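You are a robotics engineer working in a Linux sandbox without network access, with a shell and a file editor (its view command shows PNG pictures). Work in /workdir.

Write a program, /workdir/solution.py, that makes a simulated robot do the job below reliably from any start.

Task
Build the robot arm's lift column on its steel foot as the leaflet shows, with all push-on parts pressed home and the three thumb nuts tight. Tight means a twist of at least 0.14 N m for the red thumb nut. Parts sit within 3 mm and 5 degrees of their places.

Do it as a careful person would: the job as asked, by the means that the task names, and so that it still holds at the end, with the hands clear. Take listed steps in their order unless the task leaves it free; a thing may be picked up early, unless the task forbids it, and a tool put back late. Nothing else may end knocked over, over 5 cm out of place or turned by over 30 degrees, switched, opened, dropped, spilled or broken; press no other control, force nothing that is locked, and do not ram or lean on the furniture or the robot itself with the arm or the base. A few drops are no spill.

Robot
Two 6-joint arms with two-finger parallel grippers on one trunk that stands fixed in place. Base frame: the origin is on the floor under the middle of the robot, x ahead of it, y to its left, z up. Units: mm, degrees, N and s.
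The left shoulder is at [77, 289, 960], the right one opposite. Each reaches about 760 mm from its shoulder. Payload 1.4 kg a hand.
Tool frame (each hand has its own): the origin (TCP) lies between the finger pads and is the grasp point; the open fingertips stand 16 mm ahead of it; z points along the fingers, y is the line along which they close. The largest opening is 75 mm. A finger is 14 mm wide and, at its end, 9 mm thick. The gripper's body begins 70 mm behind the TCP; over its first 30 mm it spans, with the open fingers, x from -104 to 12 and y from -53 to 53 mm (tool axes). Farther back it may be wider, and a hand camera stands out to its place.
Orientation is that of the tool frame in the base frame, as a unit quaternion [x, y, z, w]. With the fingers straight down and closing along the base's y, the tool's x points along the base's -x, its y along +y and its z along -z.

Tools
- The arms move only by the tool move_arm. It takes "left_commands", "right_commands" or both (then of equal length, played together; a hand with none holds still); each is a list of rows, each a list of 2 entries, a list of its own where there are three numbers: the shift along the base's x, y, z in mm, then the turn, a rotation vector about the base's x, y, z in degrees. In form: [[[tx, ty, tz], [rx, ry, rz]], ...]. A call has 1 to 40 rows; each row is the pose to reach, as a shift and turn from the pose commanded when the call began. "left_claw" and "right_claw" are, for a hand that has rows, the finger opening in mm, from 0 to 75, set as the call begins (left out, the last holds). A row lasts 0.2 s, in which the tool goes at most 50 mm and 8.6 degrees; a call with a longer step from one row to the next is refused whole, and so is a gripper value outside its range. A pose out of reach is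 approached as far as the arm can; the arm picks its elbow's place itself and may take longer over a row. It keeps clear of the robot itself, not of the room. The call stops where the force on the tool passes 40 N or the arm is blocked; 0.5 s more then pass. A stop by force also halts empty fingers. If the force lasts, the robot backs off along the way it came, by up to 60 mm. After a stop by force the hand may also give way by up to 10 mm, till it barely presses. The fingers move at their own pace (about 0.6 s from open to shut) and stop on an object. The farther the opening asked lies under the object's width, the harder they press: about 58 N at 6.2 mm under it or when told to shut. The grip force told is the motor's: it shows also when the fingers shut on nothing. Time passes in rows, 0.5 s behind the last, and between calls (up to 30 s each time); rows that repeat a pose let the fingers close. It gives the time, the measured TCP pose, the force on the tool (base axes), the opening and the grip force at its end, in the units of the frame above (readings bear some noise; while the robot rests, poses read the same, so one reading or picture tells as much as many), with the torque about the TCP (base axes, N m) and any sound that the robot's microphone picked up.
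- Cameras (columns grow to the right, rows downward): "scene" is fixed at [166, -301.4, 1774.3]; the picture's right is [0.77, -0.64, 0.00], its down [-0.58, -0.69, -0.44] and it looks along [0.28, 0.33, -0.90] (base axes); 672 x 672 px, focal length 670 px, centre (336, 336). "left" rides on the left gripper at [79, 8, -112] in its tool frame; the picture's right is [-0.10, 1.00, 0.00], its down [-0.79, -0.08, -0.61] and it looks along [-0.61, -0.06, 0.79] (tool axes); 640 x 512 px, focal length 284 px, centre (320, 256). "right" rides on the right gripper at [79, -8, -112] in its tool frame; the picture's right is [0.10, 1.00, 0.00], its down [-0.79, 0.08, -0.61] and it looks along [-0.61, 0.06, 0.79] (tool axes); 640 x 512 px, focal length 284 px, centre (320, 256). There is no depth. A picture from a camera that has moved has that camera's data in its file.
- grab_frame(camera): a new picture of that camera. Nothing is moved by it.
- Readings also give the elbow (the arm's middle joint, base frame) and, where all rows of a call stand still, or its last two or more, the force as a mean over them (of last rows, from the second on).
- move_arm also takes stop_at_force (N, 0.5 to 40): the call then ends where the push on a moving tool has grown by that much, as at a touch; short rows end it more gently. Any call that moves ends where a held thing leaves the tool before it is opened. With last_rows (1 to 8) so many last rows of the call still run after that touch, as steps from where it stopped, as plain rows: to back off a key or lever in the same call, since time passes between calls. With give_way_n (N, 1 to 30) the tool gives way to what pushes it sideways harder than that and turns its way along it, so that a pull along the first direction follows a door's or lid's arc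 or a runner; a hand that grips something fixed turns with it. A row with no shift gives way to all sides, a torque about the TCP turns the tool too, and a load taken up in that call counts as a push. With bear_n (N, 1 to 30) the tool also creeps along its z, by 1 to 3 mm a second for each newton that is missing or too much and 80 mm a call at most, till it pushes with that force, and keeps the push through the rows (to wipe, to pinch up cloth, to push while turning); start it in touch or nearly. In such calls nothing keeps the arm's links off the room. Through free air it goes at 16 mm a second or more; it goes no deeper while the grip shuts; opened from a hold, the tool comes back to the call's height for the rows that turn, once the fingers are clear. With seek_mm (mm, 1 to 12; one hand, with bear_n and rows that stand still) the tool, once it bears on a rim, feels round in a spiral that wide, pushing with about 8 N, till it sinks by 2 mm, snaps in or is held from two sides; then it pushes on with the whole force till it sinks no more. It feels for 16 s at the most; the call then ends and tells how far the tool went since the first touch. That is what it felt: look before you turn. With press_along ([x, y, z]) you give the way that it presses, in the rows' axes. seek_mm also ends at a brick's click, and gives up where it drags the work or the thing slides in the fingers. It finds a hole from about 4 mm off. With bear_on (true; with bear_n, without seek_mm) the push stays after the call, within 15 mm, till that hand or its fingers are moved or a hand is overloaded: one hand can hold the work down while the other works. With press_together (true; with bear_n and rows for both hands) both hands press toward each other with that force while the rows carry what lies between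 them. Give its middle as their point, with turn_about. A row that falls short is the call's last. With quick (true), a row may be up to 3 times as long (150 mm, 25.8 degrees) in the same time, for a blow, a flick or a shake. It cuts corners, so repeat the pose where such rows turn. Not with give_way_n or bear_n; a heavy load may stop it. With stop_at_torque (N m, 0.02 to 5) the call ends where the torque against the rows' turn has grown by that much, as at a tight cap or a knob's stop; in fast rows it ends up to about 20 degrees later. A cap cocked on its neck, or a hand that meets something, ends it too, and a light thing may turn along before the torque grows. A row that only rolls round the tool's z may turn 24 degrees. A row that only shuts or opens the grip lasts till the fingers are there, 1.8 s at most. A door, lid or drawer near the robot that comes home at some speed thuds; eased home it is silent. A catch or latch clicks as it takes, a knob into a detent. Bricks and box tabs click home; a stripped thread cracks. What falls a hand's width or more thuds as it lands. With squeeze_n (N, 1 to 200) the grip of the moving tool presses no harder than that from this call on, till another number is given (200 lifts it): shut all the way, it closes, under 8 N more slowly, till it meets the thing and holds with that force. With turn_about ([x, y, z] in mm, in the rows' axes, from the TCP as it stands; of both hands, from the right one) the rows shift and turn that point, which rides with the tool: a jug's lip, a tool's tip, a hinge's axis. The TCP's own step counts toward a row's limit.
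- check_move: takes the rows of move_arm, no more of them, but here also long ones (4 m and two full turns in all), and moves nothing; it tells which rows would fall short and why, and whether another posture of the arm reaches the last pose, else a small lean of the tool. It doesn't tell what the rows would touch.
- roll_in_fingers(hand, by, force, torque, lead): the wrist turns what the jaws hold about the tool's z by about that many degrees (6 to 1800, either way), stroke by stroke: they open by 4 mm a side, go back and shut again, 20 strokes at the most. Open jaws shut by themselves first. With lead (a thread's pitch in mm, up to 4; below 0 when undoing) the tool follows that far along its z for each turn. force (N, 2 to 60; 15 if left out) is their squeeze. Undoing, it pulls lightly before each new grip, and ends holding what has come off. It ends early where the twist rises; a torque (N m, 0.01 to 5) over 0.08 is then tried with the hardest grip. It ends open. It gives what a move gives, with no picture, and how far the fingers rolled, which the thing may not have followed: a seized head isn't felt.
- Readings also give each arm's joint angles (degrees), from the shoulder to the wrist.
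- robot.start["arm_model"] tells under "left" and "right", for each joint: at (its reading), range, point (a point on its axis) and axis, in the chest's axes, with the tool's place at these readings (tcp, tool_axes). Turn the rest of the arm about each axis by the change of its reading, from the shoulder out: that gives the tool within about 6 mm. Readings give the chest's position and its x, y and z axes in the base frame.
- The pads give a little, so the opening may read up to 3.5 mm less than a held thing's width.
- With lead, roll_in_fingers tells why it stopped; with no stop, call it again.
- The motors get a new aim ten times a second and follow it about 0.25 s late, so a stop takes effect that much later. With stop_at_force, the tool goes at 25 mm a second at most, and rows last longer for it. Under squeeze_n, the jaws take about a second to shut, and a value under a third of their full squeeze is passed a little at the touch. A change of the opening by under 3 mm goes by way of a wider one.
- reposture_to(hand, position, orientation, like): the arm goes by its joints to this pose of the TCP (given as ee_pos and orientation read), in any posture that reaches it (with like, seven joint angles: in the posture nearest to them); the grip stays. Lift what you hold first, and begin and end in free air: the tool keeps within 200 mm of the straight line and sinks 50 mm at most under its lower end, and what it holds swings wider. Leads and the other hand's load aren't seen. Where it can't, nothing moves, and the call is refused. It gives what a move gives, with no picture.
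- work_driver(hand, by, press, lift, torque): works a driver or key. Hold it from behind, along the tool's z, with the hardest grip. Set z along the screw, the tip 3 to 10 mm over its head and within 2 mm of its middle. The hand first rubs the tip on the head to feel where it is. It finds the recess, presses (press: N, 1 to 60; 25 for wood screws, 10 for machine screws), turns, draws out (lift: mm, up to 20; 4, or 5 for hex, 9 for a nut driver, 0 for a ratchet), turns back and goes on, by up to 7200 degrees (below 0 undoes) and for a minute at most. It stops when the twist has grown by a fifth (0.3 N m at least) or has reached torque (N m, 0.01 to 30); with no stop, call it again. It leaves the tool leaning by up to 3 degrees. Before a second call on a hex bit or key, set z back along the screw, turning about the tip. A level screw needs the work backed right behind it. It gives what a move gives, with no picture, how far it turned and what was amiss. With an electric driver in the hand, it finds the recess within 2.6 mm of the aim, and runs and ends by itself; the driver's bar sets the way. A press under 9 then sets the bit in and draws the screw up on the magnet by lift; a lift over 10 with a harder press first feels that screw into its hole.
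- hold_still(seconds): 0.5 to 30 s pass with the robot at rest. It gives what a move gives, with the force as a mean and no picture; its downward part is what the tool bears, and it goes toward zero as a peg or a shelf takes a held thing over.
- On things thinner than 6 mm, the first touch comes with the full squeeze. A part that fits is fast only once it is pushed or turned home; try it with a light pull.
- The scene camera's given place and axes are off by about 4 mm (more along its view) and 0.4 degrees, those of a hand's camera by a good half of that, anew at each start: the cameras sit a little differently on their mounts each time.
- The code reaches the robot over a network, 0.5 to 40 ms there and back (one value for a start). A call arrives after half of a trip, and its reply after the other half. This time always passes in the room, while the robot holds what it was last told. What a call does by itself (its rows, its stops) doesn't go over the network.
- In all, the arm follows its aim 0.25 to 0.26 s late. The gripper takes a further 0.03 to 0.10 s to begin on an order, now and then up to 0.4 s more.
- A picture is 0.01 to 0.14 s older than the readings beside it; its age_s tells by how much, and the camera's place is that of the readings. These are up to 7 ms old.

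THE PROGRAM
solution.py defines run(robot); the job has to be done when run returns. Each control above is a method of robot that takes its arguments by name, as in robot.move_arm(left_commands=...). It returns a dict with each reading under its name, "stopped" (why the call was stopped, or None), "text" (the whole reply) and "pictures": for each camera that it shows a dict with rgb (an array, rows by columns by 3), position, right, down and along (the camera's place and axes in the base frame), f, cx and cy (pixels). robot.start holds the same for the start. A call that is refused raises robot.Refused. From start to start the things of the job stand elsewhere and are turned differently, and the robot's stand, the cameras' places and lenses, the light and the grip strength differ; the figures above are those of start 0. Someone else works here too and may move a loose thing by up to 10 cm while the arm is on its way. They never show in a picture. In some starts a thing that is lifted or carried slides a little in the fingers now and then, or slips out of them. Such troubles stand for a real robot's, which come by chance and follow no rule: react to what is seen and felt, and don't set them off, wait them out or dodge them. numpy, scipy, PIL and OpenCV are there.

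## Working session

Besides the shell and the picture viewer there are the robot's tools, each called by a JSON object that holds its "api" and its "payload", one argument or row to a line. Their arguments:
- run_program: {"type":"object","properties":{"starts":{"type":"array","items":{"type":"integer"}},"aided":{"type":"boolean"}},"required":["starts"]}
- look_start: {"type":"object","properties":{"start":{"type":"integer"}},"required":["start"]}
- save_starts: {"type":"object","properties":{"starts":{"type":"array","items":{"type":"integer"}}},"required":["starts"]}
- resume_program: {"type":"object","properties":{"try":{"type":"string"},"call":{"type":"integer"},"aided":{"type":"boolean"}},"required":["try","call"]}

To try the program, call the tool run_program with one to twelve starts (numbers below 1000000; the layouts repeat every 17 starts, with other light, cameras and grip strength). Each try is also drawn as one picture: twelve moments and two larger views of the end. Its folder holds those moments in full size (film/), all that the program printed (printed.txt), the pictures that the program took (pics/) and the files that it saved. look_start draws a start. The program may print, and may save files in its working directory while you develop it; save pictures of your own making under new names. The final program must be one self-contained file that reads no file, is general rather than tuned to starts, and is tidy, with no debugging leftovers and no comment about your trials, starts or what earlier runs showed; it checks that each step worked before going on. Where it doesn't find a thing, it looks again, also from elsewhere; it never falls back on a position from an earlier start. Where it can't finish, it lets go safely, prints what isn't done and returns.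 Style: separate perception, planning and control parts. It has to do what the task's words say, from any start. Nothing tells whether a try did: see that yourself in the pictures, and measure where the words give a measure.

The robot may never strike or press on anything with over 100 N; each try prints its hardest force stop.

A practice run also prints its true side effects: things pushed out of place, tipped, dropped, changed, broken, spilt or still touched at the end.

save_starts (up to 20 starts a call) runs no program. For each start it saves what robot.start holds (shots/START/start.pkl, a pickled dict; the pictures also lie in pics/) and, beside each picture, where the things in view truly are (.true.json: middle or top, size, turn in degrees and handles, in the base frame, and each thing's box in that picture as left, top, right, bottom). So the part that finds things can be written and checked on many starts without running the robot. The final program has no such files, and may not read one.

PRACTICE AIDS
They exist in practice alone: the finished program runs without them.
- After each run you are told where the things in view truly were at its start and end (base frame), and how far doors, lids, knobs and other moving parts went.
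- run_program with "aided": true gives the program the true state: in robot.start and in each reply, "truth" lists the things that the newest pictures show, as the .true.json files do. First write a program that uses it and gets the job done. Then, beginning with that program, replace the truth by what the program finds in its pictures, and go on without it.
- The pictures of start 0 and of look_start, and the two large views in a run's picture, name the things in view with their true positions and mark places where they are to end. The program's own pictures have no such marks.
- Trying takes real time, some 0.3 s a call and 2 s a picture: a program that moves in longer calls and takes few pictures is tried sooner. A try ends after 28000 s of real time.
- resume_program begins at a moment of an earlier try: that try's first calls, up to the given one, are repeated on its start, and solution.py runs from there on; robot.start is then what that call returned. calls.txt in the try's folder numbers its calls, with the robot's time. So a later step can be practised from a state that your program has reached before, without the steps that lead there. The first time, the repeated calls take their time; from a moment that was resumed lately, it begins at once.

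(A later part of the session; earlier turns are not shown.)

```bash
cd /workdir; cat src/43_find* src/48_bench* src/49_sight*
```

```text
# ======================================================================================
# Perception: finding things, and calibrating the arms by them
# ======================================================================================

@dataclass(eq=False)
class Thing:
    """Something that lies on the table. For a round one, the yaw of its pose means nothing."""
    kind: Kind
    pose: np.ndarray
    quality: float = 1
    seen: list = field(default_factory=list)


SURE, LIKELY = 0.76, 0.45
LEANING = 7.5


def colour_scores(view, kind, T, guesses, others=(), halo=0.6):
    """How far the picture has a kind's colours on it and not round it, at each of the guessed poses."""
    def shares(colour, spots, on_surface=kind is kind.part):
        spots = spots[view.shows(apply(T, spots), [(kind.shape, T, -1.0)] * on_surface + list(others))]
        return view.lookup(view.colours[colour], view.project(spots, guesses)) / 255

    on = [share.mean(1) for share in map(shares, kind.spots, kind.spots.values()) if share.size] or [np.zeros(len(guesses))]
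    around = shares(next(iter(kind.spots)), kind.halo, True)
    return (np.mean(on, 0) + np.min(on, 0)) / 2 * (1 - halo * around.sum(1) / max(around.shape[1], 4))


def search(view, kind, T, shifts, yaws=(0,), others=()):
    """Of the poses made from T by these base-frame shifts and own yaws, the likeliest, with its score."""
    best = (-1, T)
    for yaw in yaws:
        turned = T @ hinge(2, yaw)
        guesses = pose(shifts) @ turned
        scores = (edge_scores(view, alone(kind.shape), turned, guesses, others, 120)
                  + 0.6 * colour_scores(view, kind, turned, guesses, others))
        best = max(best, (scores.max(), guesses[scores.argmax()]), key=lambda pair: pair[0])
    return best


def judged(view, kind, result, others, trust=0):
    """A fit whose quality counts edges and colours alike. As shade spoils colours, they count as trust at least."""
    colour = colour_scores(view, kind, result.pose, result.pose[None], others)[0]
    return result._replace(quality=np.sqrt(result.quality * max(colour, trust)))


def locate(view, kind, T, reach, turn_reach=0, others=()):
    """Fits a thing that lies on the table within reach of T, turned by up to turn_reach."""
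    pixel = np.linalg.norm(view.camera[:3, 3] - T[:3, 3]) / view.focal
    turn_reach = min(turn_reach, 180 / kind.symmetry) if kind.symmetry else 0
    for step in (max(2.5 * pixel, kind.part.radius / 12), 1.2 * pixel)[int(reach < 12 * pixel and turn_reach < 20):]:
        turn_step = np.clip(2 * np.degrees(step / kind.radius), 2, 15)
        steps = np.arange(-int(reach / step), int(reach / step) + 1) * step
        yaws = np.arange(-int(turn_reach / turn_step), int(turn_reach / turn_step) + 1) * turn_step
        T = search(view, kind, T, grid(steps, steps, [0]), yaws, others)[1]
        reach, turn_reach = 1.5 * step, turn_step * bool(kind.symmetry)
    level = upright(T, TABLE + kind.rest if kind is kind.part else None)
    spread = [4, 4, 0.5 + kind.lean / 8, kind.lean, kind.lean, 6 if kind.symmetry else 1e-3]
    return judged(view, kind, fit([view], alone(kind.shape), T, spread, level, others, (3, 2, 2, 1.5)), others)


def relocate(view, kind, T, reach, others):
    """Fits a thing that is known to lie at about T, in a view from close by. Such a view tells
    well in which direction the thing lies, and badly how far off."""
    across = np.linalg.svd([T[:3, 3] + [0, 0, min(kind.height / 2, 20)] - view.camera[:3, 3]])[2][1:]
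    steps = np.arange(-reach, reach + 0.1, 0.75)
    T = search(view, kind, T, grid(steps, steps) @ across, (0, -3, 3, -6, 6) if kind.symmetry else (0,), others)[1]

    def match(prior, lean):
        spread = [0.5, 0.5, 0.5, lean, lean, 4 if kind.symmetry else 1e-3]
        return fit([view], alone(kind.shape), prior, spread, None, others, (3, 2, 2, 1.5))

    result = match(T, kind.lean)
    if kind.lean > LEANING > lean_of(result.pose):
        result = match(upright(result.pose), 0.3)
    return judged(view, kind, result, others, 0.45)


def showing(views, kind, T, others=()):
    """The views that show most of a thing, the best first."""
    points = apply(T, kind.shape.points[::len(kind.shape.points) // 30 + 1])
    views = [view for view in views if view.shows(points, others).mean() > 0.75]
    return sorted(views, key=lambda view: view.coarseness(T))


SWEEP_CORNER, SWEEP_SIZE, SWEEP_CELL = np.array([140, -540]), (380, 540), 2.0
SWEEP_PLACES = (SWEEP_CORNER + grid(*map(np.arange, SWEEP_SIZE)) * SWEEP_CELL).reshape(*SWEEP_SIZE, 2)


def top_down(views, colour, height):
    """A map of how far the views agree on a colour at this height above the table."""
    plane = np.array([[0, SWEEP_CELL, SWEEP_CORNER[0]], [SWEEP_CELL, 0, SWEEP_CORNER[1]], [0, 0, TABLE + height], [0, 0, 1]])
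    total, cover = np.zeros((2, *SWEEP_SIZE), np.float32)
    for view in views:
        lens = np.array([[view.focal, 0, view.centre[0]], [0, view.focal, view.centre[1]], [0, 0, 1]])
        mapping, eye = lens @ inv(view.camera)[:3] @ plane, view.camera[:3, 3]
        depth = mapping[2, 0] * np.arange(SWEEP_SIZE[1]) + mapping[2, 1] * np.arange(SWEEP_SIZE[0])[:, None] + mapping[2, 2]
        has, clear = (cv2.warpPerspective(image, mapping, SWEEP_SIZE[::-1], flags=cv2.INTER_LINEAR | cv2.WARP_INVERSE_MAP)
                      for image in (view.colours[colour], view.clear))
        weight = clear / 255 * (depth > 30) * (SWEEP_PLACES[..., 0] > shadow_edge(eye)) * (300 / depth.clip(200)) ** 3
        total += weight * has / 255
        cover += weight
    return total / (cover + 0.05)


def find_mat(views):
    """The corners (least and greatest x and y) of the work mat."""
    green = cv2.morphologyEx(np.uint8(top_down(views, "green", 0) > 0.4), cv2.MORPH_OPEN, np.ones((5, 5)))
    _, labels, stats, _ = cv2.connectedComponentsWithStats(green)
    places = SWEEP_PLACES[labels == 1 + stats[1:, cv2.CC_STAT_AREA].argmax()]
    return np.percentile(places, (0.1, 99.9), axis=0)


def find_surroundings(views, mat):
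    """The leaflet that leans at the back of the mat, and the space beyond the mat, as bodies."""
    width = int(LEAFLET_WIDTH / SWEEP_CELL)
    green = top_down(views, "green", 0)
    paper, front = cv2.blur(top_down(views, "grey", 0) - green, (width, 11)), cv2.blur(green, (width, 5))
    edge = SWEEP_PLACES[np.unravel_index((np.roll(paper, -5, 0) + np.roll(front, 3, 0)).argmax(), SWEEP_SIZE)]
    rough, steps = pose([*edge, TABLE]), np.arange(-12, 13, 2)
    guesses = nudge(rough, grid(steps, steps, [0], [0], [0], steps / 3))
    start = guesses[sum(edge_scores(view, alone(PAGE), rough, guesses) for view in views).argmax()]
    page = fit(views, alone(PAGE), start, [10, 10, 0.3, 0.05, 0.05, 3], reaches=(4, 3, 2, 2)).pose
    (_, right), (far, left) = mat
    beyond = [box(max(far, edge[0] + 110) + 15, 1200, -900, 900, 0, 900)]
    for distance, height in ((55, 50), (125, 240)):
        beyond += [box(150, 1200, -900, right - distance, 0, height), box(150, 1200, left + distance, 900, 0, height)]
    return [(LEAFLET, upright(page, TABLE)), (Shape(prisms=beyond), pose((0, 0, TABLE)))]


def colour_peaks(views, kind, count, allowed=1):
    """The places on the table where the views best agree on a patch of a kind's colours."""
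    heat = 0
    for colour, spots in kind.spots.items():
        if colour != "not red":
            share = top_down(views, colour, kind.rest + spots[:, 2].max()) * np.float32(allowed)
            size = max(0.8 * np.linalg.norm(spots[:, :2], axis=1).mean(), 7) / SWEEP_CELL
            share = cv2.GaussianBlur(share, (0, 0), size)
            xx, yy, xy = (cv2.Sobel(share, -1, *order, scale=size ** 2 / 4) for order in ((2, 0), (0, 2), (1, 1)))
            heat += (-(xx + yy) / 2 - np.hypot((xx - yy) / 2, xy)) * (np.float32(allowed) > 0)
    cells = np.argwhere((heat == cv2.dilate(heat, np.ones((13, 13)))) & (heat > 0.01))
    return [pose([*SWEEP_PLACES[tuple(cell)], TABLE + kind.rest]) for cell in cells[np.argsort(-heat[tuple(cells.T)])[:count]]]


def plug_scores(views, T, others):
    """For each quarter turn of the motor at T, how likely the views make it that its plug is there."""
    scores = []
    for turned in T @ hinge(2, np.arange(4) * 90):
        points, shares = apply(turned, MOTOR_PLUG), [(0.4, 2)]
        for view in views:
            seen = view.project(points[view.shows(points, [(MOTOR.shape, turned, -0.3), *others])])
            shares += [(share / 255, view.coarseness(T) ** -2) for share in view.lookup(view.colours["grey"], seen)]
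        scores.append(np.average(np.array(shares)[:, 0], weights=np.array(shares)[:, 1]))
    return np.array(scores)


def recognise(views, kind, T, others):
    """A thing of this kind near T, as the views that show it best have it; or None."""
    thing, qualities, views = Thing(kind, T), [], showing(views, kind, T, others)
    for view in views[:4]:
        result = locate(view, kind, thing.pose, *((10, 8) if thing.seen else (8 + kind.part.radius / 3, 180)), others)
        if kind in (CARRIAGE, PLATE) and not thing.seen and LIKELY - 0.1 < result.quality < 0.8:
            turned = [locate(view, kind, result.pose @ hinge(2, yaw), 12, 8, others) for yaw in (90, 180, 270)]
            result = max(result, *turned, key=lambda other: other.quality)
        qualities.append(result.quality)
        if result.quality > LIKELY:
            thing.pose = thing.pose if thing.seen else result.pose
            thing.seen.append((view, result.pose))
        if len(qualities) > 1 and (max(qualities) < LIKELY - 0.1 or sorted(qualities)[-2] > SURE):
            break
    if not thing.seen:
        return None
    thing.quality = np.mean(sorted(qualities + [LIKELY])[-2:])
    if kind is MOTOR:
        scores = plug_scores(views, thing.pose, others)
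        quarter = hinge(2, 90 * scores.argmax())
        thing.pose, thing.seen = thing.pose @ quarter, [(view, T @ quarter) for view, T in thing.seen]
        thing.quality = min(thing.quality, LIKELY + 0.05 + np.ptp(np.sort(scores)[-2:]) * 0.7)
    return thing


def beside(mat, places):
    return np.linalg.norm(places - places.clip(*mat), axis=-1)


def open_ground(known, mat, highest=3):
    """A map of how likely each place of the table is to hold a thing that isn't known yet."""
    free = Terrain(known, platform=PLATFORM).levels[2][cell_of(SWEEP_PLACES)] < TABLE + highest
    return free * np.clip(1.3 - beside(mat, SWEEP_PLACES) / 60, 0.2, 1)


def detect(views, wanted, known, mat):
    """Finds things on the table, given how many of each kind are wanted and the bodies that are known."""
    others, finds = [(shape, T, 1.0) for shape, T in known + [(PLATFORM, np.eye(4))]], []
    ground, allowed = Terrain(known, platform=PLATFORM), open_ground(known, mat)
    for kind in sorted(wanted, key=lambda kind: "not green" in kind.spots):
        for thing in (thing for thing in finds if "not green" in kind.spots and thing.quality > SURE):
            allowed[np.linalg.norm(SWEEP_PLACES - thing.pose[:2, 3], axis=2) < 0.8 * thing.kind.radius + 6] = 0
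        for T in colour_peaks(views, kind, wanted[kind] + (4 if len(wanted) > 3 else 9), allowed):
            if sum(thing.quality > SURE and thing.kind is kind for thing in finds) < wanted[kind] + (kind is NUT):
                thing = recognise(views, kind, T, others)
                if thing and ground.room(apply(raised(thing.pose, 9), kind.shape.surface * [0.8, 0.8, 0])[None], 0)[0] >= 0:
                    finds.append(thing)
    for bearing in [thing for thing in finds if thing.kind is BEARING and thing.quality > 0.55]:
        finds = [thing for thing in finds if thing.kind is not NUT or np.linalg.norm(gap(thing.pose, bearing.pose)[:2]) > 10]
    finds.sort(key=lambda thing: -thing.quality)
    places = np.array([thing.pose[:2, 3] for thing in finds]).reshape(-1, 2)
    slots = [kind for kind, count in wanted.items() for _ in range(count)]
    merit, choice = np.zeros((len(slots), len(finds))), {}
    for thing, place in zip(finds, places):
        first = np.argmax(np.linalg.norm(places - place, axis=1) < max(17, 0.8 * thing.kind.radius))
        for slot in (slot for slot, kind in enumerate(slots) if kind is thing.kind and (slot, first) not in choice):
            merit[slot, first], choice[slot, first] = thing.quality - LIKELY - 0.25 * (beside(mat, place) > 30), thing
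    detect.finds = finds  #dev
    return [choice[pair] for pair in zip(*linear_sum_assignment(merit.clip(0), maximize=True)) if merit[pair] > 0]


def detect_fallen(views, kind, hints, known, mat):
    """Finds a part that may have dropped near one of the hints, however it has come to lie. The list holds one or none."""
    others, ground = [(shape, T, 1.0) for shape, T in known + [(PLATFORM, np.eye(4))]], Terrain(known, platform=PLATFORM)
    finds = []
    for T in [*hints, *colour_peaks(views, kind, 4, open_ground(known, mat, 10))]:
        for floor in {ground.levels[0][cell_of(apply(T, kind.halo * share))].max() for share in (0.1, 0.8)}:
            for way in kind.fallen if floor > TABLE else [kind] + kind.fallen[1:]:
                finds += filter(None, [recognise(views, way, upright(T, floor + way.rest), others)])
    log("fallen", *[(t.kind.name[-5:], t.quality, t.pose[:3, 3]) for t in sorted(finds, key=lambda t: -t.quality)[:4]])  #dev
    return sorted(finds, key=lambda thing: -thing.quality)[:1]


def match_foot(view, T, angle, bodies=alone(FOOT)):
    """Fits the foot, with what is built on it, in a view whose pose may be off by so many degrees."""
    start = swing_search(view, bodies, T, angle)
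    return fit([view], bodies, start, [30, 30, 30, 10, 10, 10], reaches=(8, 6, 4, 4, 3, 2, 2, 1.5))


def spot_foot(view, mat):
    """The pose in which a view shows the foot standing on the mat, or None."""
    fits = []
    for T in colour_peaks([view], STAND, 3, beside(mat, SWEEP_PLACES) == 0):
        steps = np.arange(-48, 49, 6)
        score, T = search(view, STAND, T, grid(steps, steps, [0]), np.arange(0, 180, 6))
        if score > 0.4:
            fits += [match_foot(view, T @ hinge(2, yaw), 2) for yaw in (0, 90, 180, 270)]
    for T, quality, edges, _ in sorted(fits, key=lambda result: -result.quality):
        if quality > 0.52 and edges > 400 and lean_of(T) < 12 and abs(T[2, 3] - TABLE) < 45 and beside(mat, T[:2, 3]) == 0:
            return upright(T, TABLE)
    return None


def sight(view, thing, seen):
    """Notes where a view shows a thing, for the calibration."""
    marks = np.array([(0, 0, min(0.7 * thing.kind.height, 25))])
    if thing.kind is STAND:
        marks = np.vstack([grid((-80, 0, 80), (-65, 75), [7]), on_rods(75), on_rods(180)])
    pixels = view.project(marks, seen)
    view.sightings.append((thing, marks[view.inside(pixels)], pixels[view.inside(pixels)]))


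def calibrate(arms, views):
    """Fits the errors of both arms, and the places of the things, to all sightings."""
    things = list({thing: 0 for view in views for thing, *_ in view.sightings})
    n, shifts = len(ARM_ERROR_SPREAD), pose(np.eye(3)[:2] * 0.1)
    stiffness = 1 / np.r_[ARM_ERROR_SPREAD, ARM_ERROR_SPREAD, np.tile([30, 30, 10], len(things))] ** 2
    for tolerance in (30, 5, 2, 1.5):
        normal = np.diag(stiffness)
        pull = -stiffness * np.r_[arms[0].errors, arms[1].errors, np.zeros(3 * len(things))]
        for view in (view for view in views if view.sightings):
            errors = view.arm.errors + 0.1 * np.eye(n + 1, n)
            cameras = view.arm.true_pose(view.joints, view.play, errors) @ view.arm.mount(errors)
            rows, misses, noise = [], [], []
            for thing, marks, pixels in view.sightings:
                moved = np.array([*(shifts @ thing.pose), thing.pose @ hinge(2, 0.1)])
                seen = apply(np.vstack([inv(cameras[-1]) @ moved, inv(cameras) @ thing.pose]), marks)
                seen = (seen[..., :2] / seen[..., 2:] * view.focal + view.centre).reshape(len(seen), -1)
                slopes, row = (seen[:-1] - seen[-1]).T / 0.1, np.zeros((pixels.size, len(stiffness)))
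                row[:, 2 * n + 3 * things.index(thing):][:, :3] = slopes[:, :3]
                row[:, n * arms.index(view.arm):][:, :n] = slopes[:, 3:]
                rows.append(row)
                misses.append(pixels.ravel() - seen[-1])
                noise += [0.3 * (1 + (misses[-1] ** 2).mean() / tolerance ** 2) ** 2] * pixels.size
            rows = np.vstack(rows)
            wobble = rows[:, n * arms.index(view.arm):][:, :6] * 0.08
            weighted = np.linalg.solve(np.diag(noise) + wobble @ wobble.T, rows).T
            normal += weighted @ rows
            pull += weighted @ np.concatenate(misses)
        step = np.linalg.solve(normal, pull)
        for arm, change in zip(arms, step[:2 * n].reshape(2, n)):
            arm.errors = arm.errors + change
        for thing, (x, y, yaw) in zip(things, step[2 * n:].reshape(-1, 3)):
            thing.pose = pose((x, y, 0)) @ thing.pose @ hinge(2, yaw)
    for view in views:
        view.arm.place_view(view)
class Bench:
    """What is known of the work place: the foot, what is built on it, and what lies around."""

    def __init__(self):
        self.stand = None
        self.built = []
        self.loose = []
        self.fixtures = []
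        self.unseen = [(UNSEEN, pose((0, 0, TABLE)))]
        self.mat = None

    @property
    def foot(self):
        return self.stand.pose

    def bodies(self, without=None):
        return ([(shape, self.foot @ local) for shape, local in self.built] + self.fixtures
                + [(thing.kind.shape, thing.pose) for thing in self.loose if thing is not without])

    def blockers(self, without=None):
        return [(shape, T, 0.5) for shape, T in self.bodies(without) + alone(PLATFORM)]

    def blind_spots(self, views, coarseness):
        """Free places on the mat that none of the views shows more finely than that."""
        low, high = self.mat.clip([PLATFORM_EDGE, -np.inf], np.inf) + [[18], [-18]]
        places = grid(*(np.linspace(a, b, int((b - a) / 40) + 2) for a, b in zip(low, high)), [TABLE + 5])
        places = places[Terrain(self.bodies(), platform=PLATFORM).room(places[:, None], 0) >= 6]
        for view in views:
            fine = np.array([view.coarseness(T) < coarseness for T in pose(places)], bool)
            places = places[~(fine & view.shows(places, self.blockers()))]
        return list(pose(places - [0, 0, 5]))

    def terrain(self, without=None, points=np.zeros((0, 3))):
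        sway = [(SPINDLE_SWAY, thing.pose) for thing in self.loose if thing.kind is SPINDLE and thing is not without]
        return Terrain(self.bodies(without) + sway + self.unseen, points)

    def free_spots(self, thing):
        """Places on the mat where a thing would be clear of all else."""
        radius = thing.kind.radius
        spots = grid(*(np.arange(low + radius + 8, high - radius - 8, 24) for low, high in self.mat.T), [TABLE])
        spots = np.vstack([spots, [*thing.pose[:2, 3], TABLE]])
        disc = np.vstack([ring_points(r, 0.5, int(r) + 1) for r in np.arange(radius, 0, -8)])
        return spots[self.terrain(thing).room(spots[:, None] + disc, 0) >= 13]
def anchor(view, bench, place, others=()):
    """Corrects a view's pose by the column's edges, above all by those near a place."""
    pivot = pose(apply(inv(bench.foot), [place])[0])
    start = swing_search(view, bench.built, bench.foot, 2, others)
    result = fit([view], bench.built, start, [3, 3, 3, 0.6, 0.6, 0.6], bench.foot, others, pivot=pivot, near=70)
    if result.quality > 0.3:
        view.set_tool(bench.foot @ inv(result.pose) @ view.tool)
    anchor.quality = result.quality  #dev


def refit_foot(view, bench):
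    """Fits the column, which may have been shifted and turned a little on the table."""
    steps = np.arange(-24, 25, 3)
    guesses = nudge(bench.foot, grid(steps, steps, [0], [0], [0], steps[2:-2] / 1.5))
    start = guesses[edge_scores(view, bench.built, bench.foot, guesses, most=200).argmax()]
    fits = [fit([view], bench.built, T, [10, 10, 2, 0.5, 0.5, 4], reaches=(6, 4, 3, 2, 1.5)) for T in (bench.foot, start)]
    return fits[int(fits[1].quality > fits[0].quality + 0.05)]


def squared_up(place, planned, point):
    """A part's pose in the tool frame once the pads have centred a point of it and set it square to them."""
    R = turn(turn_vector(place[:3, :3] @ planned[:3, :3].T) * [0, 1, 0]) @ planned[:3, :3]
    return pose(apply(place, [point])[0] * [1, 0, 1] - R @ point, R)


SLIDES = np.insert(grid(np.arange(-8, 8.1), [0], np.arange(-8, 8.1), [0], np.arange(-16, 17, 4)), 5, 0, axis=1)


def fit_held(views, bench, kind, gripped, swivel):
    """The fit of a held part, given its pose in the tool frame as it was gripped, and whether it has
    slid since. The first view is the holding hand's own; a second tells how far from that the part is.
    Only of a large part do the pictures tell whether it has tipped between the pads."""
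    bodies, others, hold = alone(kind.shape), bench.blockers(), inv(gripped)
    expected, pads = views[0].tool @ gripped, hinge(2, yaw_of(hold) + 180, apply(hold, [(0, 0, 10)])[0])

    def match(start, spread):
        spread = np.array([*spread, swivel if kind.symmetry else 1e-3])
        result = fit(views[:1], bodies, start, spread, None, others, (7, 5, 4, 3, 2, 1.5), pads)
        if len(views) > 1:
            ray, steps = result.pose[:3, 3] - views[0].camera[:3, 3], np.arange(-7, 7.1, 0.5)
            guesses = pose(steps[:, None] * ray / np.linalg.norm(ray)) @ result.pose
            scores = edge_scores(views[1], bodies, result.pose, guesses, others) * (1 - steps ** 2 / 200)
            result = fit(views, bodies, guesses[scores.argmax()], spread, start, others, (3, 2, 2, 1.5), pads)
        return result

    firm = match(expected, (1.5, 0.8, 2, 0.4, 0.7))
    large = max(kind.radius, kind.height) > 33
    slides = SLIDES[large | (SLIDES[:, 4] == 0)]
    guesses = nudge(expected @ pads, slides) @ inv(pads)
    scores = sum(edge_scores(view, bodies, firm.pose, guesses, others, 150) for view in views)
    scores *= 1 - (slides ** 2 / [900, 1, 900, 1, 3000, 1]).sum(1)
    slid = match(guesses[scores.argmax()], (2, 0.8, 2, 0.4, 3 if large else 0.7))
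    log("held", firm.quality, gap(expected @ pads, firm.pose @ pads), "slid", slid.quality, gap(expected @ pads, slid.pose @ pads))  #dev
    return (slid, True) if slid.quality > firm.quality + 0.07 else (firm, False)


def find_on_column(views, bench, kind, goal):
    """The nudge from its goal to where a part is seen, there or above, and how surely it is seen."""
    others, bodies, best = bench.blockers(), alone(kind.shape), (-1, 0)
    for start in np.arange(4, kind.entry + 10, 10):
        heights = start + np.arange(-5, 5, 0.7)
        T, guesses = raised(goal, start), raised(goal, heights)
        scores = sum(edge_scores(view, bodies, T, guesses, others) + 0.6 * colour_scores(view, kind, T, guesses, others)
                     for view in views)
        best = max(best, (scores.max(), heights[scores.argmax()]))
    spread, findings = [1, 1, 2, 1, 1, 1.5 if kind.symmetry else 1e-3], []
    for height in (best[1], 0)[:1 + (best[1] > 2)]:
        result = fit(views, bodies, raised(goal, height), spread, others=others, reaches=(3, 2, 2, 1.5))
        colour = max(colour_scores(view, kind, result.pose, result.pose[None], others, 0)[0] for view in views)
        findings.append((gap(goal, result.pose), np.sqrt(result.quality * max(colour, 0.3))))
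    log("on column", best[1], gap(goal, result.pose), result.quality, colour, result.edges)  #dev
    return max(findings, key=lambda finding: finding[1])
```

```bash
cd /workdir; cat src/50_terrain* src/55_grasps* src/58_vantage*
```

```text
# ======================================================================================
# Planning: free space and paths
# ======================================================================================

CELL = 2.0
MAP_CORNER, MAP_SIZE = np.array([-100, -800]), (520, 800)
MARGINS = np.array([0, 2, 4, 6, 9, 13, 18, 24])
ROOMY = 18


def cell_of(points):
    x, y = (((points[..., k] - MAP_CORNER[k]) / CELL + 0.5).astype(np.int32).clip(0, MAP_SIZE[k] - 1) for k in (0, 1))
    return x * MAP_SIZE[1] + y


class Terrain:
    """Height maps of bodies, given as (shape, pose), and of further points, grown by each of the margins."""

    def __init__(self, bodies, points=np.zeros((0, 3)), platform=PLATFORM_ZONE):
        height = np.full(MAP_SIZE, TABLE, np.float32)
        solids = [apply(T, solid) for shape, T in [(platform, np.eye(4)), *bodies] for solid in shape.pieces]
        for corners in sorted(solids, key=lambda corners: corners[:, 2].max()):
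            outline = np.round((corners[:, :2] - MAP_CORNER) / CELL * 8).astype(np.int32)[:, ::-1].copy()
            cv2.fillConvexPoly(height, cv2.convexHull(outline), max(corners[:, 2].max(), TABLE), shift=3)
        if len(points):
            tops = np.zeros(MAP_SIZE, np.float32)
            np.maximum.at(tops.ravel(), cell_of(points), points[:, 2].astype(np.float32))
            height = np.maximum(height, cv2.dilate(tops, np.ones((15, 15), np.uint8)))
        self.levels = []
        for margin in MARGINS:
            r = int(np.ceil(margin / CELL))
            near = np.hypot(*np.mgrid[-r:r + 1, -r:r + 1]) <= margin / CELL + 0.3
            self.levels.append(cv2.dilate(height, near.astype(np.uint8)).ravel())

    def room(self, points, overhead):
        """For each set of points (n, p, 3), the greatest margin that they keep (-1: they collide).
        overhead is the share of the margin that each point must also keep upward."""
        cells, z = cell_of(points), points[..., 2]
        overhead = np.broadcast_to(overhead, z.shape)
        room = np.full(len(points), MARGINS[-1])
        owner = np.broadcast_to(np.arange(len(points))[:, None], z.shape)
        for level, margin, less in zip(self.levels[::-1], MARGINS[::-1], [*MARGINS[-2::-1], -1]):
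            hit = z - overhead * margin < level[cells]
            cells, z, overhead, owner = cells[hit], z[hit], overhead[hit], owner[hit]
            room[owner] = less
        return room


def arm_room(terrain, side, q, opening, load=None, at_work=False):
    """The margin that an arm keeps at each of the postures q, with load (points, tool frame) in
    its hand. At work, the finger tips may come right down to what lies under them."""
    q = np.reshape(q, (-1, 6))
    hand = hand_points(side, round(opening))[::1 if at_work else 3]
    load = np.zeros((0, 3)) if load is None else load
    overhead = np.ones(len(hand) + len(load) + len(WRIST_POINTS) + len(FOREARM_POINTS))
    if at_work:
        overhead[:len(hand) + len(load)] = np.r_[np.clip(-hand[:, 2] / 60, 0, 0.7), np.zeros(len(load))]
    return np.concatenate([terrain.room(arm_points(side, batch, np.vstack([hand, load])), overhead)
                           for batch in np.array_split(q, len(q) // 40 + 1)])


JOINT_TRAVEL = np.array([9.0, 9, 7, 4.5, 3.5, 2.5])


def joint_line(a, b, step=14.0):
    n = int(np.linalg.norm((b - a) * JOINT_TRAVEL) / step) + 1
    return a + np.arange(1, n + 1)[:, None] / n * (b - a)


def find_path(terrain, arm, start, goal, opening, load=None):
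    """Postures that lead from start to goal through free air, or None."""
    side, ends = arm.side, np.array([start, goal])
    end_room = arm_room(terrain, side, ends, opening, load)

    def free(q):
        away = np.linalg.norm((q[:, None] - ends) * JOINT_TRAVEL, axis=2)
        needed = np.minimum((end_room * 0.6 + 0.12 * (away - 30).clip(0)).min(1), ROOMY)
        return arm_room(terrain, side, q, opening, load) >= needed

    def joined(a, b):
        way = joint_line(a, b)
        return free(way[len(way) // 2::6]).all() and free(way).all()

    if joined(start, goal):
        return joint_line(start, goal)
    chance = np.random.default_rng(0)
    trees = [[[start]], [[goal]]]
    for attempt in range(60):
        around = ends[0] + chance.uniform(0, 1, (12, 1)) ** 2 * (ends[1] - ends[0]) if attempt % 2 else \
            ends[1] + chance.uniform(0, 1, (12, 1)) ** 2 * (ends[0] - ends[1])
        places = forward(side, around + chance.normal(0, 4 + attempt / 2, (12, 6)))
        vias, slack = arm.solve(raised(places, chance.uniform(0, 200, 12)))
        vias = vias[slack > 0]
        for via in vias[free(vias)] if len(vias) else ():
            routes = []
            for tree in trees:
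                nearest = sorted(tree, key=lambda route: np.linalg.norm((route[-1] - via) * JOINT_TRAVEL))[:2]
                route = next((route + [via] for route in [tree[0], *nearest][:len(tree)] if joined(route[-1], via)), None)
                if route:
                    tree.append(route)
                    routes.append(route)
            if len(routes) == 2:
                route = routes[0] + routes[1][-2::-1]
                return np.vstack([joint_line(a, b) for a, b in zip(route, route[1:])])
    return None


# Directions (back, across, up), and the degrees by which the tool tilts for each mm.
WAYS_OUT = [(0, 0, 1, 0), (0, 0, 1, 0.12), (0, 0, 1, 0.25), (0.2, 0, 1, 0.18), (0.4, 0, 1, 0), (1, 0, 1, 0), (1, 0, 0.3, 0),
            (-0.5, 0, 1, 0), (-1, 0, 0.4, 0), (0.4, 0.5, 1, 0), (0.4, -0.5, 1, 0), (1, 0.5, 0.5, 0), (1, -0.5, 0.5, 0)]


def way_out(terrain, arm, T, opening, widest, load=None):
    """Postures on a straight line from the tool pose T out to where there is room to travel
    with the widest opening. Where the wrist needs it, the tool tilts on the way."""
    start = arm.solve(T[None])[0]
    if arm_room(terrain, arm.side, start, widest, load)[0] >= ROOMY:
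        return start
    side = np.cross([0, 0, 1], T[:3, 1])
    best = (-np.inf, start)
    for back, across, up, tilting in WAYS_OUT:
        direction = back * side + across * T[:3, 1] + [0, 0, up]
        lengths = np.arange(0, 200, 7.0)
        q, slack = arm.solve(pose(lengths[:, None] * direction / np.linalg.norm(direction)) @ T @ hinge(1, -tilting * lengths))
        q = q[:max(1, np.argmax(np.r_[slack, -1] < 0.5))]
        open_air = arm_room(terrain, arm.side, q, widest, load)
        q = q[:np.argmax(open_air.clip(None, ROOMY)) + 1]
        room = arm_room(terrain, arm.side, q, opening, load, at_work=True)
        squeezed = (np.maximum.accumulate(room) - room)[room < 9].sum() + 6 * (room[1:] < 0).sum()
        merit = min(open_air.max(), ROOMY) - 1.5 * squeezed - 0.15 * len(q) - 0.5 * (room < 6).sum()
        merit -= 500 * (open_air.max() < 0) + 4 * tilting
        if merit > best[0]:
            best = (merit, q)
        if up == 1 and merit > ROOMY - 2.5:
            break
    return best[1]
# ======================================================================================
# Planning: grasps
# ======================================================================================

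TILTS = (-30, -26, -21, -18, -15, -10, -5, 0, 8, 16, 24, 32, 39, 45, 51, 56, 60)
LIFT = 32.0
HOVER = 12.0
PICK_SPARE, RELEASE_SPARE = 18.0, 9.0
BEST_MERIT, RELAY_COST = 17.0, 5.0
SLANTS = (0, 10, -10, 16, -16)
LOW_TILTS = (-28, 50)


# hold: the tool's pose in the part's frame; pick_turn: the turn of that frame that makes it so on
# the table; goal: the part's pose at its seat; drop: how far above that it is let go; stroke: how
# far the hand can turn it there; slant: how far the hand leans sideways as it takes the part.
Plan = namedtuple("Plan", "merit arm grip tilt hold pick_turn goal drop stroke slant", defaults=[None] * 6 + [0] * 3)


def hold_pose(grip, heading, tilt):
    """The tool's pose in a part's frame, for a grip."""
    T = tool_at((0, 0, 0), heading, tilt)
    pad, *tips = apply(T, [(0, 0, 10), (-6.4, 0, 16), (5.6, 0, 16)])
    return pose(np.subtract(grip.point, [*pad[:2], min(tip[2] for tip in tips)])) @ T


def slanted(hold, slant):
    """A hold that leans sideways about the middle of the pads. The jaws set the part square to it as they shut."""
    pads = hinge(2, yaw_of(hold), apply(hold, [(0, 0, 10)])[0])
    return raised(pads @ hinge(0, slant) @ inv(pads) @ hold, abs(slant) / 8)


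def tilt_of(hold):
    """The tilt that a hold has, in the frame of its part."""
    return np.degrees(np.arctan2(-hold[2, 0], -hold[2, 2]))


def leaning(kind, hold, tilt):
    """The pose in which a part touches the ground under its frame when the hand that holds it has this tilt."""
    jaws = hold[:3, 1] * [1, 1, 0]
    T = pose(R=turn(jaws / np.linalg.norm(jaws) * wrap(tilt_of(hold) - tilt)))
    tips = apply(T @ hold, [(-6.4, 0, 16), (5.6, 0, 16)])
    return raised(T, max(-apply(T, np.vstack(kind.shape.pieces))[:, 2].min(), 1 - tips[:, 2].min()))


def reach_for(part, hold):
    """The tool's pose for a hold on a part. Where that leans, it tilts with it but keeps its jaws level."""
    if lean_of(part) < LEANING:
        return upright(part) @ hold
    jaws = (part @ hold)[:3, 1]
    return pose(part[:3, 3], turn(np.degrees(np.cross(jaws, jaws * [1, 1, 0]))) @ part[:3, :3]) @ hold


def pick_opening(grip):
    return min(grip.width + PICK_SPARE, OPEN)


def awkwardness(arm, grip, tilt, failed):
    """What speaks against a hold, given the plans that have failed."""
    alike = sum(plan.arm is arm and plan.grip is grip and abs(plan.tilt - tilt) < 12 for plan in failed)
    return grip.drawback + 0.06 * abs(tilt) + 3 * alike


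def turns_of(kind):
    """The turns about its axis that leave a part looking the same."""
    return np.arange(0, 360, 360 / (kind.symmetry or 30))


def rate(terrain, arm, tools, rises, opening):
    """How good each tool pose is for working there and at these heights above it (below 0: not at all)."""
    q, slack = arm.solve(raised(tools[:, None], np.asarray(rises, float)))
    slack, merit = slack.min(1), np.full(len(tools), -99.0)
    for k in np.flatnonzero(slack > 2):
        room = arm_room(terrain, arm.side, q[k, 0], opening, at_work=True)[0]
        if room >= 2:
            room = min(room, arm_room(terrain, arm.side, q[k, 1:], opening, at_work=True).min())
        if room >= 2:
            merit[k] = 20 - 30 / min(room, 13) - 16 / min(slack[k], 16) - 0.012 * np.abs(q[k, 0, 4:]).sum()
    return merit


def holds_of(kind):
    for grip in kind.grips:
        for heading, tilt in product(grip.headings or (0,), TILTS):
            yield grip, tilt, hold_pose(grip, heading, tilt)


def best_pick(terrain, arm, thing, grip, hold):
    """The best way to take a thing with a given hold: its merit and the turn of the thing's frame."""
    turns = turns_of(thing.kind)
    tools = thing.pose @ hinge(2, turns) @ hold
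    hidden = shadow_edge((raised(tools, LIFT) @ arm.mount())[:, :3, 3]) > thing.pose[0, 3]
    merit = rate(terrain, arm, tools, (0, 15, LIFT + 8), pick_opening(grip)) * (1 - 0.3 * hidden)
    return merit.max(), turns[merit.argmax()]


def best_place(terrain, arm, kind, seat, grip, hold):
    """The best way to bring a part to its seat with a given hold: its merit, the part's pose
    there, how far above that it has to be let go, and how far it can be turned. A fallen part
    that can stand is to be stood on the table first; its merit tells how nearly the hold allows that."""
    fallen, kind, hold = kind is not kind.part, kind.part, inv(kind.attitude) @ hold
    if fallen and not kind.rest:
        return 90 - 0.6 * max(abs(wrap(tilt_of(hold) - np.mean(LOW_TILTS))) - np.ptp(LOW_TILTS) / 2 - 6, 0), None, 0, 0
    seats = seat @ hinge(2, turns_of(kind))
    top = kind.entry + HOVER + 3
    if kind.joint == "screws":
        merit = rate(terrain, arm, seats @ hold, (0, top), grip.width + RELEASE_SPARE)
        strokes = turns_of(kind)[3:14]
        merit = np.minimum.accumulate([np.roll(merit, k) for k in range(14)])[3:] - 500 / strokes[:, None]
        length, first = np.unravel_index(merit.argmax(), merit.shape)
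        return merit.max(), seats[first], 0, strokes[length]
    best = (-99, seat, 0, 0)
    for drop in kind.drops:
        rises = np.linspace(drop, top, int((top - drop) / 25) + 2)
        merit = rate(terrain, arm, seats @ hold, rises, grip.width + RELEASE_SPARE) - 0.06 * drop
        if merit.max() > best[0]:
            best = (merit.max(), seats[merit.argmax()], drop, 0)
        if merit.max() > 12:
            break
    return best


def plan_transfer(bench, arms, things, seat, failed, relays):
    """The best plan that brings one of these like things to the seat, or to a place on the table
    from where a second plan can. Returns the plan, the thing and whether it leads to the seat.
    The hand takes a thing aslant, or makes a second relay, only where that gains much."""
    kind, terrain = things[0].kind, bench.terrain()
    places = []
    for arm, (grip, tilt, hold) in product(arms, holds_of(kind)):
        merit, *place = best_place(terrain, arm, kind, seat, grip, hold)
        if merit > 0:
            places.append(Plan(merit - awkwardness(arm, grip, tilt, failed), arm, grip, tilt, hold, 0, *place))
    places.sort(key=lambda plan: -plan.merit)
    best = (Plan(-50), None, True)
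    for slant in SLANTS:
        for thing in things:
            terrain = bench.terrain(without=thing)
            for plan in places:
                if plan.merit + BEST_MERIT <= best[0].merit:
                    break
                merit, pick_turn = best_pick(terrain, plan.arm, thing, plan.grip, slanted(plan.hold, slant))
                if merit > 0 and plan.merit + merit > best[0].merit:
                    best = (plan._replace(merit=plan.merit + merit, pick_turn=pick_turn, slant=slant), thing, True)
        for thing in things:
            if places and not kind.rest and best[0].merit < places[0].merit + BEST_MERIT - RELAY_COST * (1 + 3 * relays):
                relay = plan_relay(bench, arms, thing, places, failed, slant)
                if relay and relay.merit > best[0].merit:
                    best = (relay, thing, False)
        if best[1] and not slant:
            break
    return best


def plan_touch(bench, arms, kind, goal):
    """The best plan for shutting the jaws on a part that lies at its goal, or None."""
    terrain, plans = bench.terrain(), []
    for arm, (grip, tilt, hold) in product(arms, holds_of(kind)):
        merit = rate(terrain, arm, (goal @ raised(hold, 6))[None], (0, 15, LIFT), pick_opening(grip))[0]
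        if merit > 0:
            plans.append(Plan(merit - awkwardness(arm, grip, tilt, ()), arm, grip, tilt, raised(hold, 6), 0, goal))
    return max(plans, key=lambda plan: plan.merit, default=None)


def landings(terrain, arm, spots, thing, grip, hold):
    """The best poses at these spots for a thing to be set down or taken with a hold, each with its merit."""
    lying = (pose(spots)[:, None] @ hinge(2, np.arange(0, 360, 20))).reshape(-1, 4, 4)
    way = np.linalg.norm(lying[:, :2, 3] - thing.pose[:2, 3], axis=1)
    slack = arm.solve(raised((lying @ hold)[:, None], np.array([0, LIFT + 8])))[1].min(1)
    near = [k for k in np.argsort(way - 25 * slack.clip(None, 14))[:150] if slack[k] > 6]
    merits = rate(terrain, arm, lying[near] @ hold, (0, 15, LIFT + 8), pick_opening(grip))
    return [(lying[near[k]], merits[k]) for k in np.argsort(-merits.round(), kind="stable")[:10] if merits[k] > 8]


def plan_return(bench, arm):
    """Where an arm is to put down what it holds: where that came from, or else at a free place
    near by, as nearly upright as the hand can."""
    thing, grip, terrain = arm.load.thing, arm.load.grip, bench.terrain()
    kind, hold, home = thing.kind, inv(arm.load.place @ thing.kind.attitude), upright(thing.pose, TABLE + thing.kind.rest)
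    if kind.rest or (kind is kind.part and lean_of(thing.pose) < LEANING
                     and rate(terrain, arm, home[None] @ hold, (0, 15, LIFT), pick_opening(grip))[0] > 0):
        return home
    spots = bench.free_spots(thing)
    for tilt in sorted([np.clip(tilt_of(hold), -32, 60), *range(-32, 60, 3)], key=lambda tilt: abs(wrap(tilt - tilt_of(hold)))):
        T = leaning(kind.part, hold, tilt)
        for spot, _ in landings(terrain, arm, spots, thing, grip, T @ hold):
            return spot @ T @ inv(kind.attitude)
    return None


def plan_picks(terrain, arms, thing, failed, slant=0):
    """The plans for taking a thing, the best first."""
    picks = []
    for arm, (grip, tilt, hold) in product(arms, holds_of(thing.kind)):
        merit, pick_turn = best_pick(terrain, arm, thing, grip, slanted(hold, slant))
        if merit > 0:
            picks.append(Plan(merit - awkwardness(arm, grip, tilt, failed), arm, grip, tilt, hold, pick_turn, slant=slant))
    return sorted(picks, key=lambda plan: -plan.merit)


def plan_clearing(bench, arms, wanted, failed):
    """A plan that moves a loose part from beside a wanted thing to a free place, and that part; or two times None."""
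    def distance(places):
        return np.linalg.norm(places - wanted.pose[:3, 3], axis=-1)

    for thing in sorted(bench.loose, key=lambda thing: distance(thing.pose[:3, 3]) - thing.kind.radius):
        if thing is not wanted and not thing.kind.rest and distance(thing.pose[:3, 3]) < thing.kind.radius + 50:
            terrain, spots = bench.terrain(without=thing), bench.free_spots(thing)
            spots = spots[distance(spots) > thing.kind.radius + 80]
            for plan in plan_picks(terrain, arms, thing, failed)[:10]:
                for spot, _ in landings(terrain, plan.arm, spots, thing, plan.grip, plan.hold):
                    return plan._replace(goal=spot), thing
    return None, None


def plan_relay(bench, arms, thing, places, failed, slant):
    """A plan that sets a thing down where one of the plans in places can take it, or None."""
    terrain, spots = bench.terrain(without=thing), bench.free_spots(thing)
    picks, turns, best = plan_picks(terrain, arms, thing, failed, slant), hinge(2, turns_of(thing.kind)), None
    for second in places[:8 * bool(picks)]:
        for spot, rating in landings(terrain, second.arm, spots, thing, second.grip, second.hold):
            for first in picks[:25]:
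                bound = second.merit + min(rating, first.merit) - RELAY_COST
                if best and bound <= best.merit + 0.5:
                    break
                goals = spot @ turns
                merit = rate(terrain, first.arm, goals @ first.hold, (0, 15, LIFT + 8), pick_opening(first.grip))
                total = min(bound, second.merit + merit.max() - RELAY_COST)
                if merit.max() > 0 and (not best or total > best.merit):
                    best = first._replace(merit=total, goal=goals[merit.argmax()])
    return best
# ======================================================================================
# Planning: where to look from
# ======================================================================================

def viewpoint(arm, target, azimuth, elevation, distance, above=12, aside=0):
    """Tool poses whose camera looks at target along azimuth and elevation (downward), and has it
    about so many degrees above and aside of the picture's middle."""
    T = tool_at((0, 0, 0), azimuth + aside, 52 - elevation + above)
    sight = (hinge(2, azimuth) @ hinge(1, elevation))[..., :3, 0]
    return pose(target - np.asarray(distance)[..., None] * sight - T[..., :3, :3] @ arm.mount()[:3, 3], T[..., :3, :3])


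def bearing_from(arm, place):
    way = np.subtract(place[:2], shoulder(arm.side)[:2])
    return np.degrees(np.arctan2(way[1], way[0]))


def overlook(terrain, arm, target, nearest=170, swing=0):
    """The tool pose that gives a near and steep view of target, looking about so many degrees
    aside of the way from the shoulder; or None."""
    options = grid(np.arange(-60, 61, 20), (85, 75, 63, 52, 42, 32), nearest * 1.13 ** np.arange(9), (5, 15, 25))
    turned, elevation, distance, above = options.T
    tools = viewpoint(arm, target, bearing_from(arm, target) + swing + turned, elevation, distance, above)
    cost = distance / np.sin(np.radians(elevation)) * (1 + abs(turned) / 400 + abs(above - 25) / 100)
    q, slack = arm.solve(tools)
    in_sight = shadow_edge((tools @ arm.mount())[:, :3, 3]) < max(target[0] - 35, PLATFORM_EDGE + 3)
    order = [k for k in np.argsort(cost) if slack[k] > 5 and in_sight[k]]
    for batch in np.array_split(order, len(order) // 20 + 1) if order else ():
        roomy = arm_room(terrain, arm.side, q[batch], OPEN) > ROOMY
        if roomy.any():
            return tools[batch[roomy.argmax()]]
    return None


def vantage(terrain, arm, kind, part, blockers, eye):
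    """The tool pose from which an arm's camera best tells how far from eye a part is, or None."""
    target = apply(part, [(0, 0, min(kind.height / 2, 12))])[0]
    depth = (target - eye) / np.linalg.norm(target - eye)
    options = grid(np.arange(-160, 161, 20), (14, 28, 44, 60), (170, 210, 260, 330), (0, 20), (-24, 0, 24))
    tools = viewpoint(arm, target, *options.T)
    q, slack = arm.solve(tools)
    options, tools, q = options[slack > 5], tools[slack > 5], q[slack > 5]
    roomy = arm_room(terrain, arm.side, q, OPEN) >= ROOMY if len(q) else []
    best, tried = (0, None), set()
    for option, T in sorted(zip(options[roomy].tolist(), tools[roomy]), key=lambda pair: (pair[0][2], abs(pair[0][4]))):
        if tuple(option[:2]) not in tried:
            tried.add(tuple(option[:2]))
            view = View(arm.robot.start["pictures"][arm.name], T @ arm.mount(), [(hand_shape(OPEN), T, 3)])
            points, _, normals = view.outline(alone(kind.shape), part, blockers)
            pull = view.leverage(part, points, normals)[:, :3] @ part[:3, :3].T @ depth
            merit = pull @ pull / (len(pull) + 60)
            if merit > best[0] and len(pull) > 12:
                best = (merit, T)
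    log("vantage", best[0], len(tried))  #dev
    return best[1]
```

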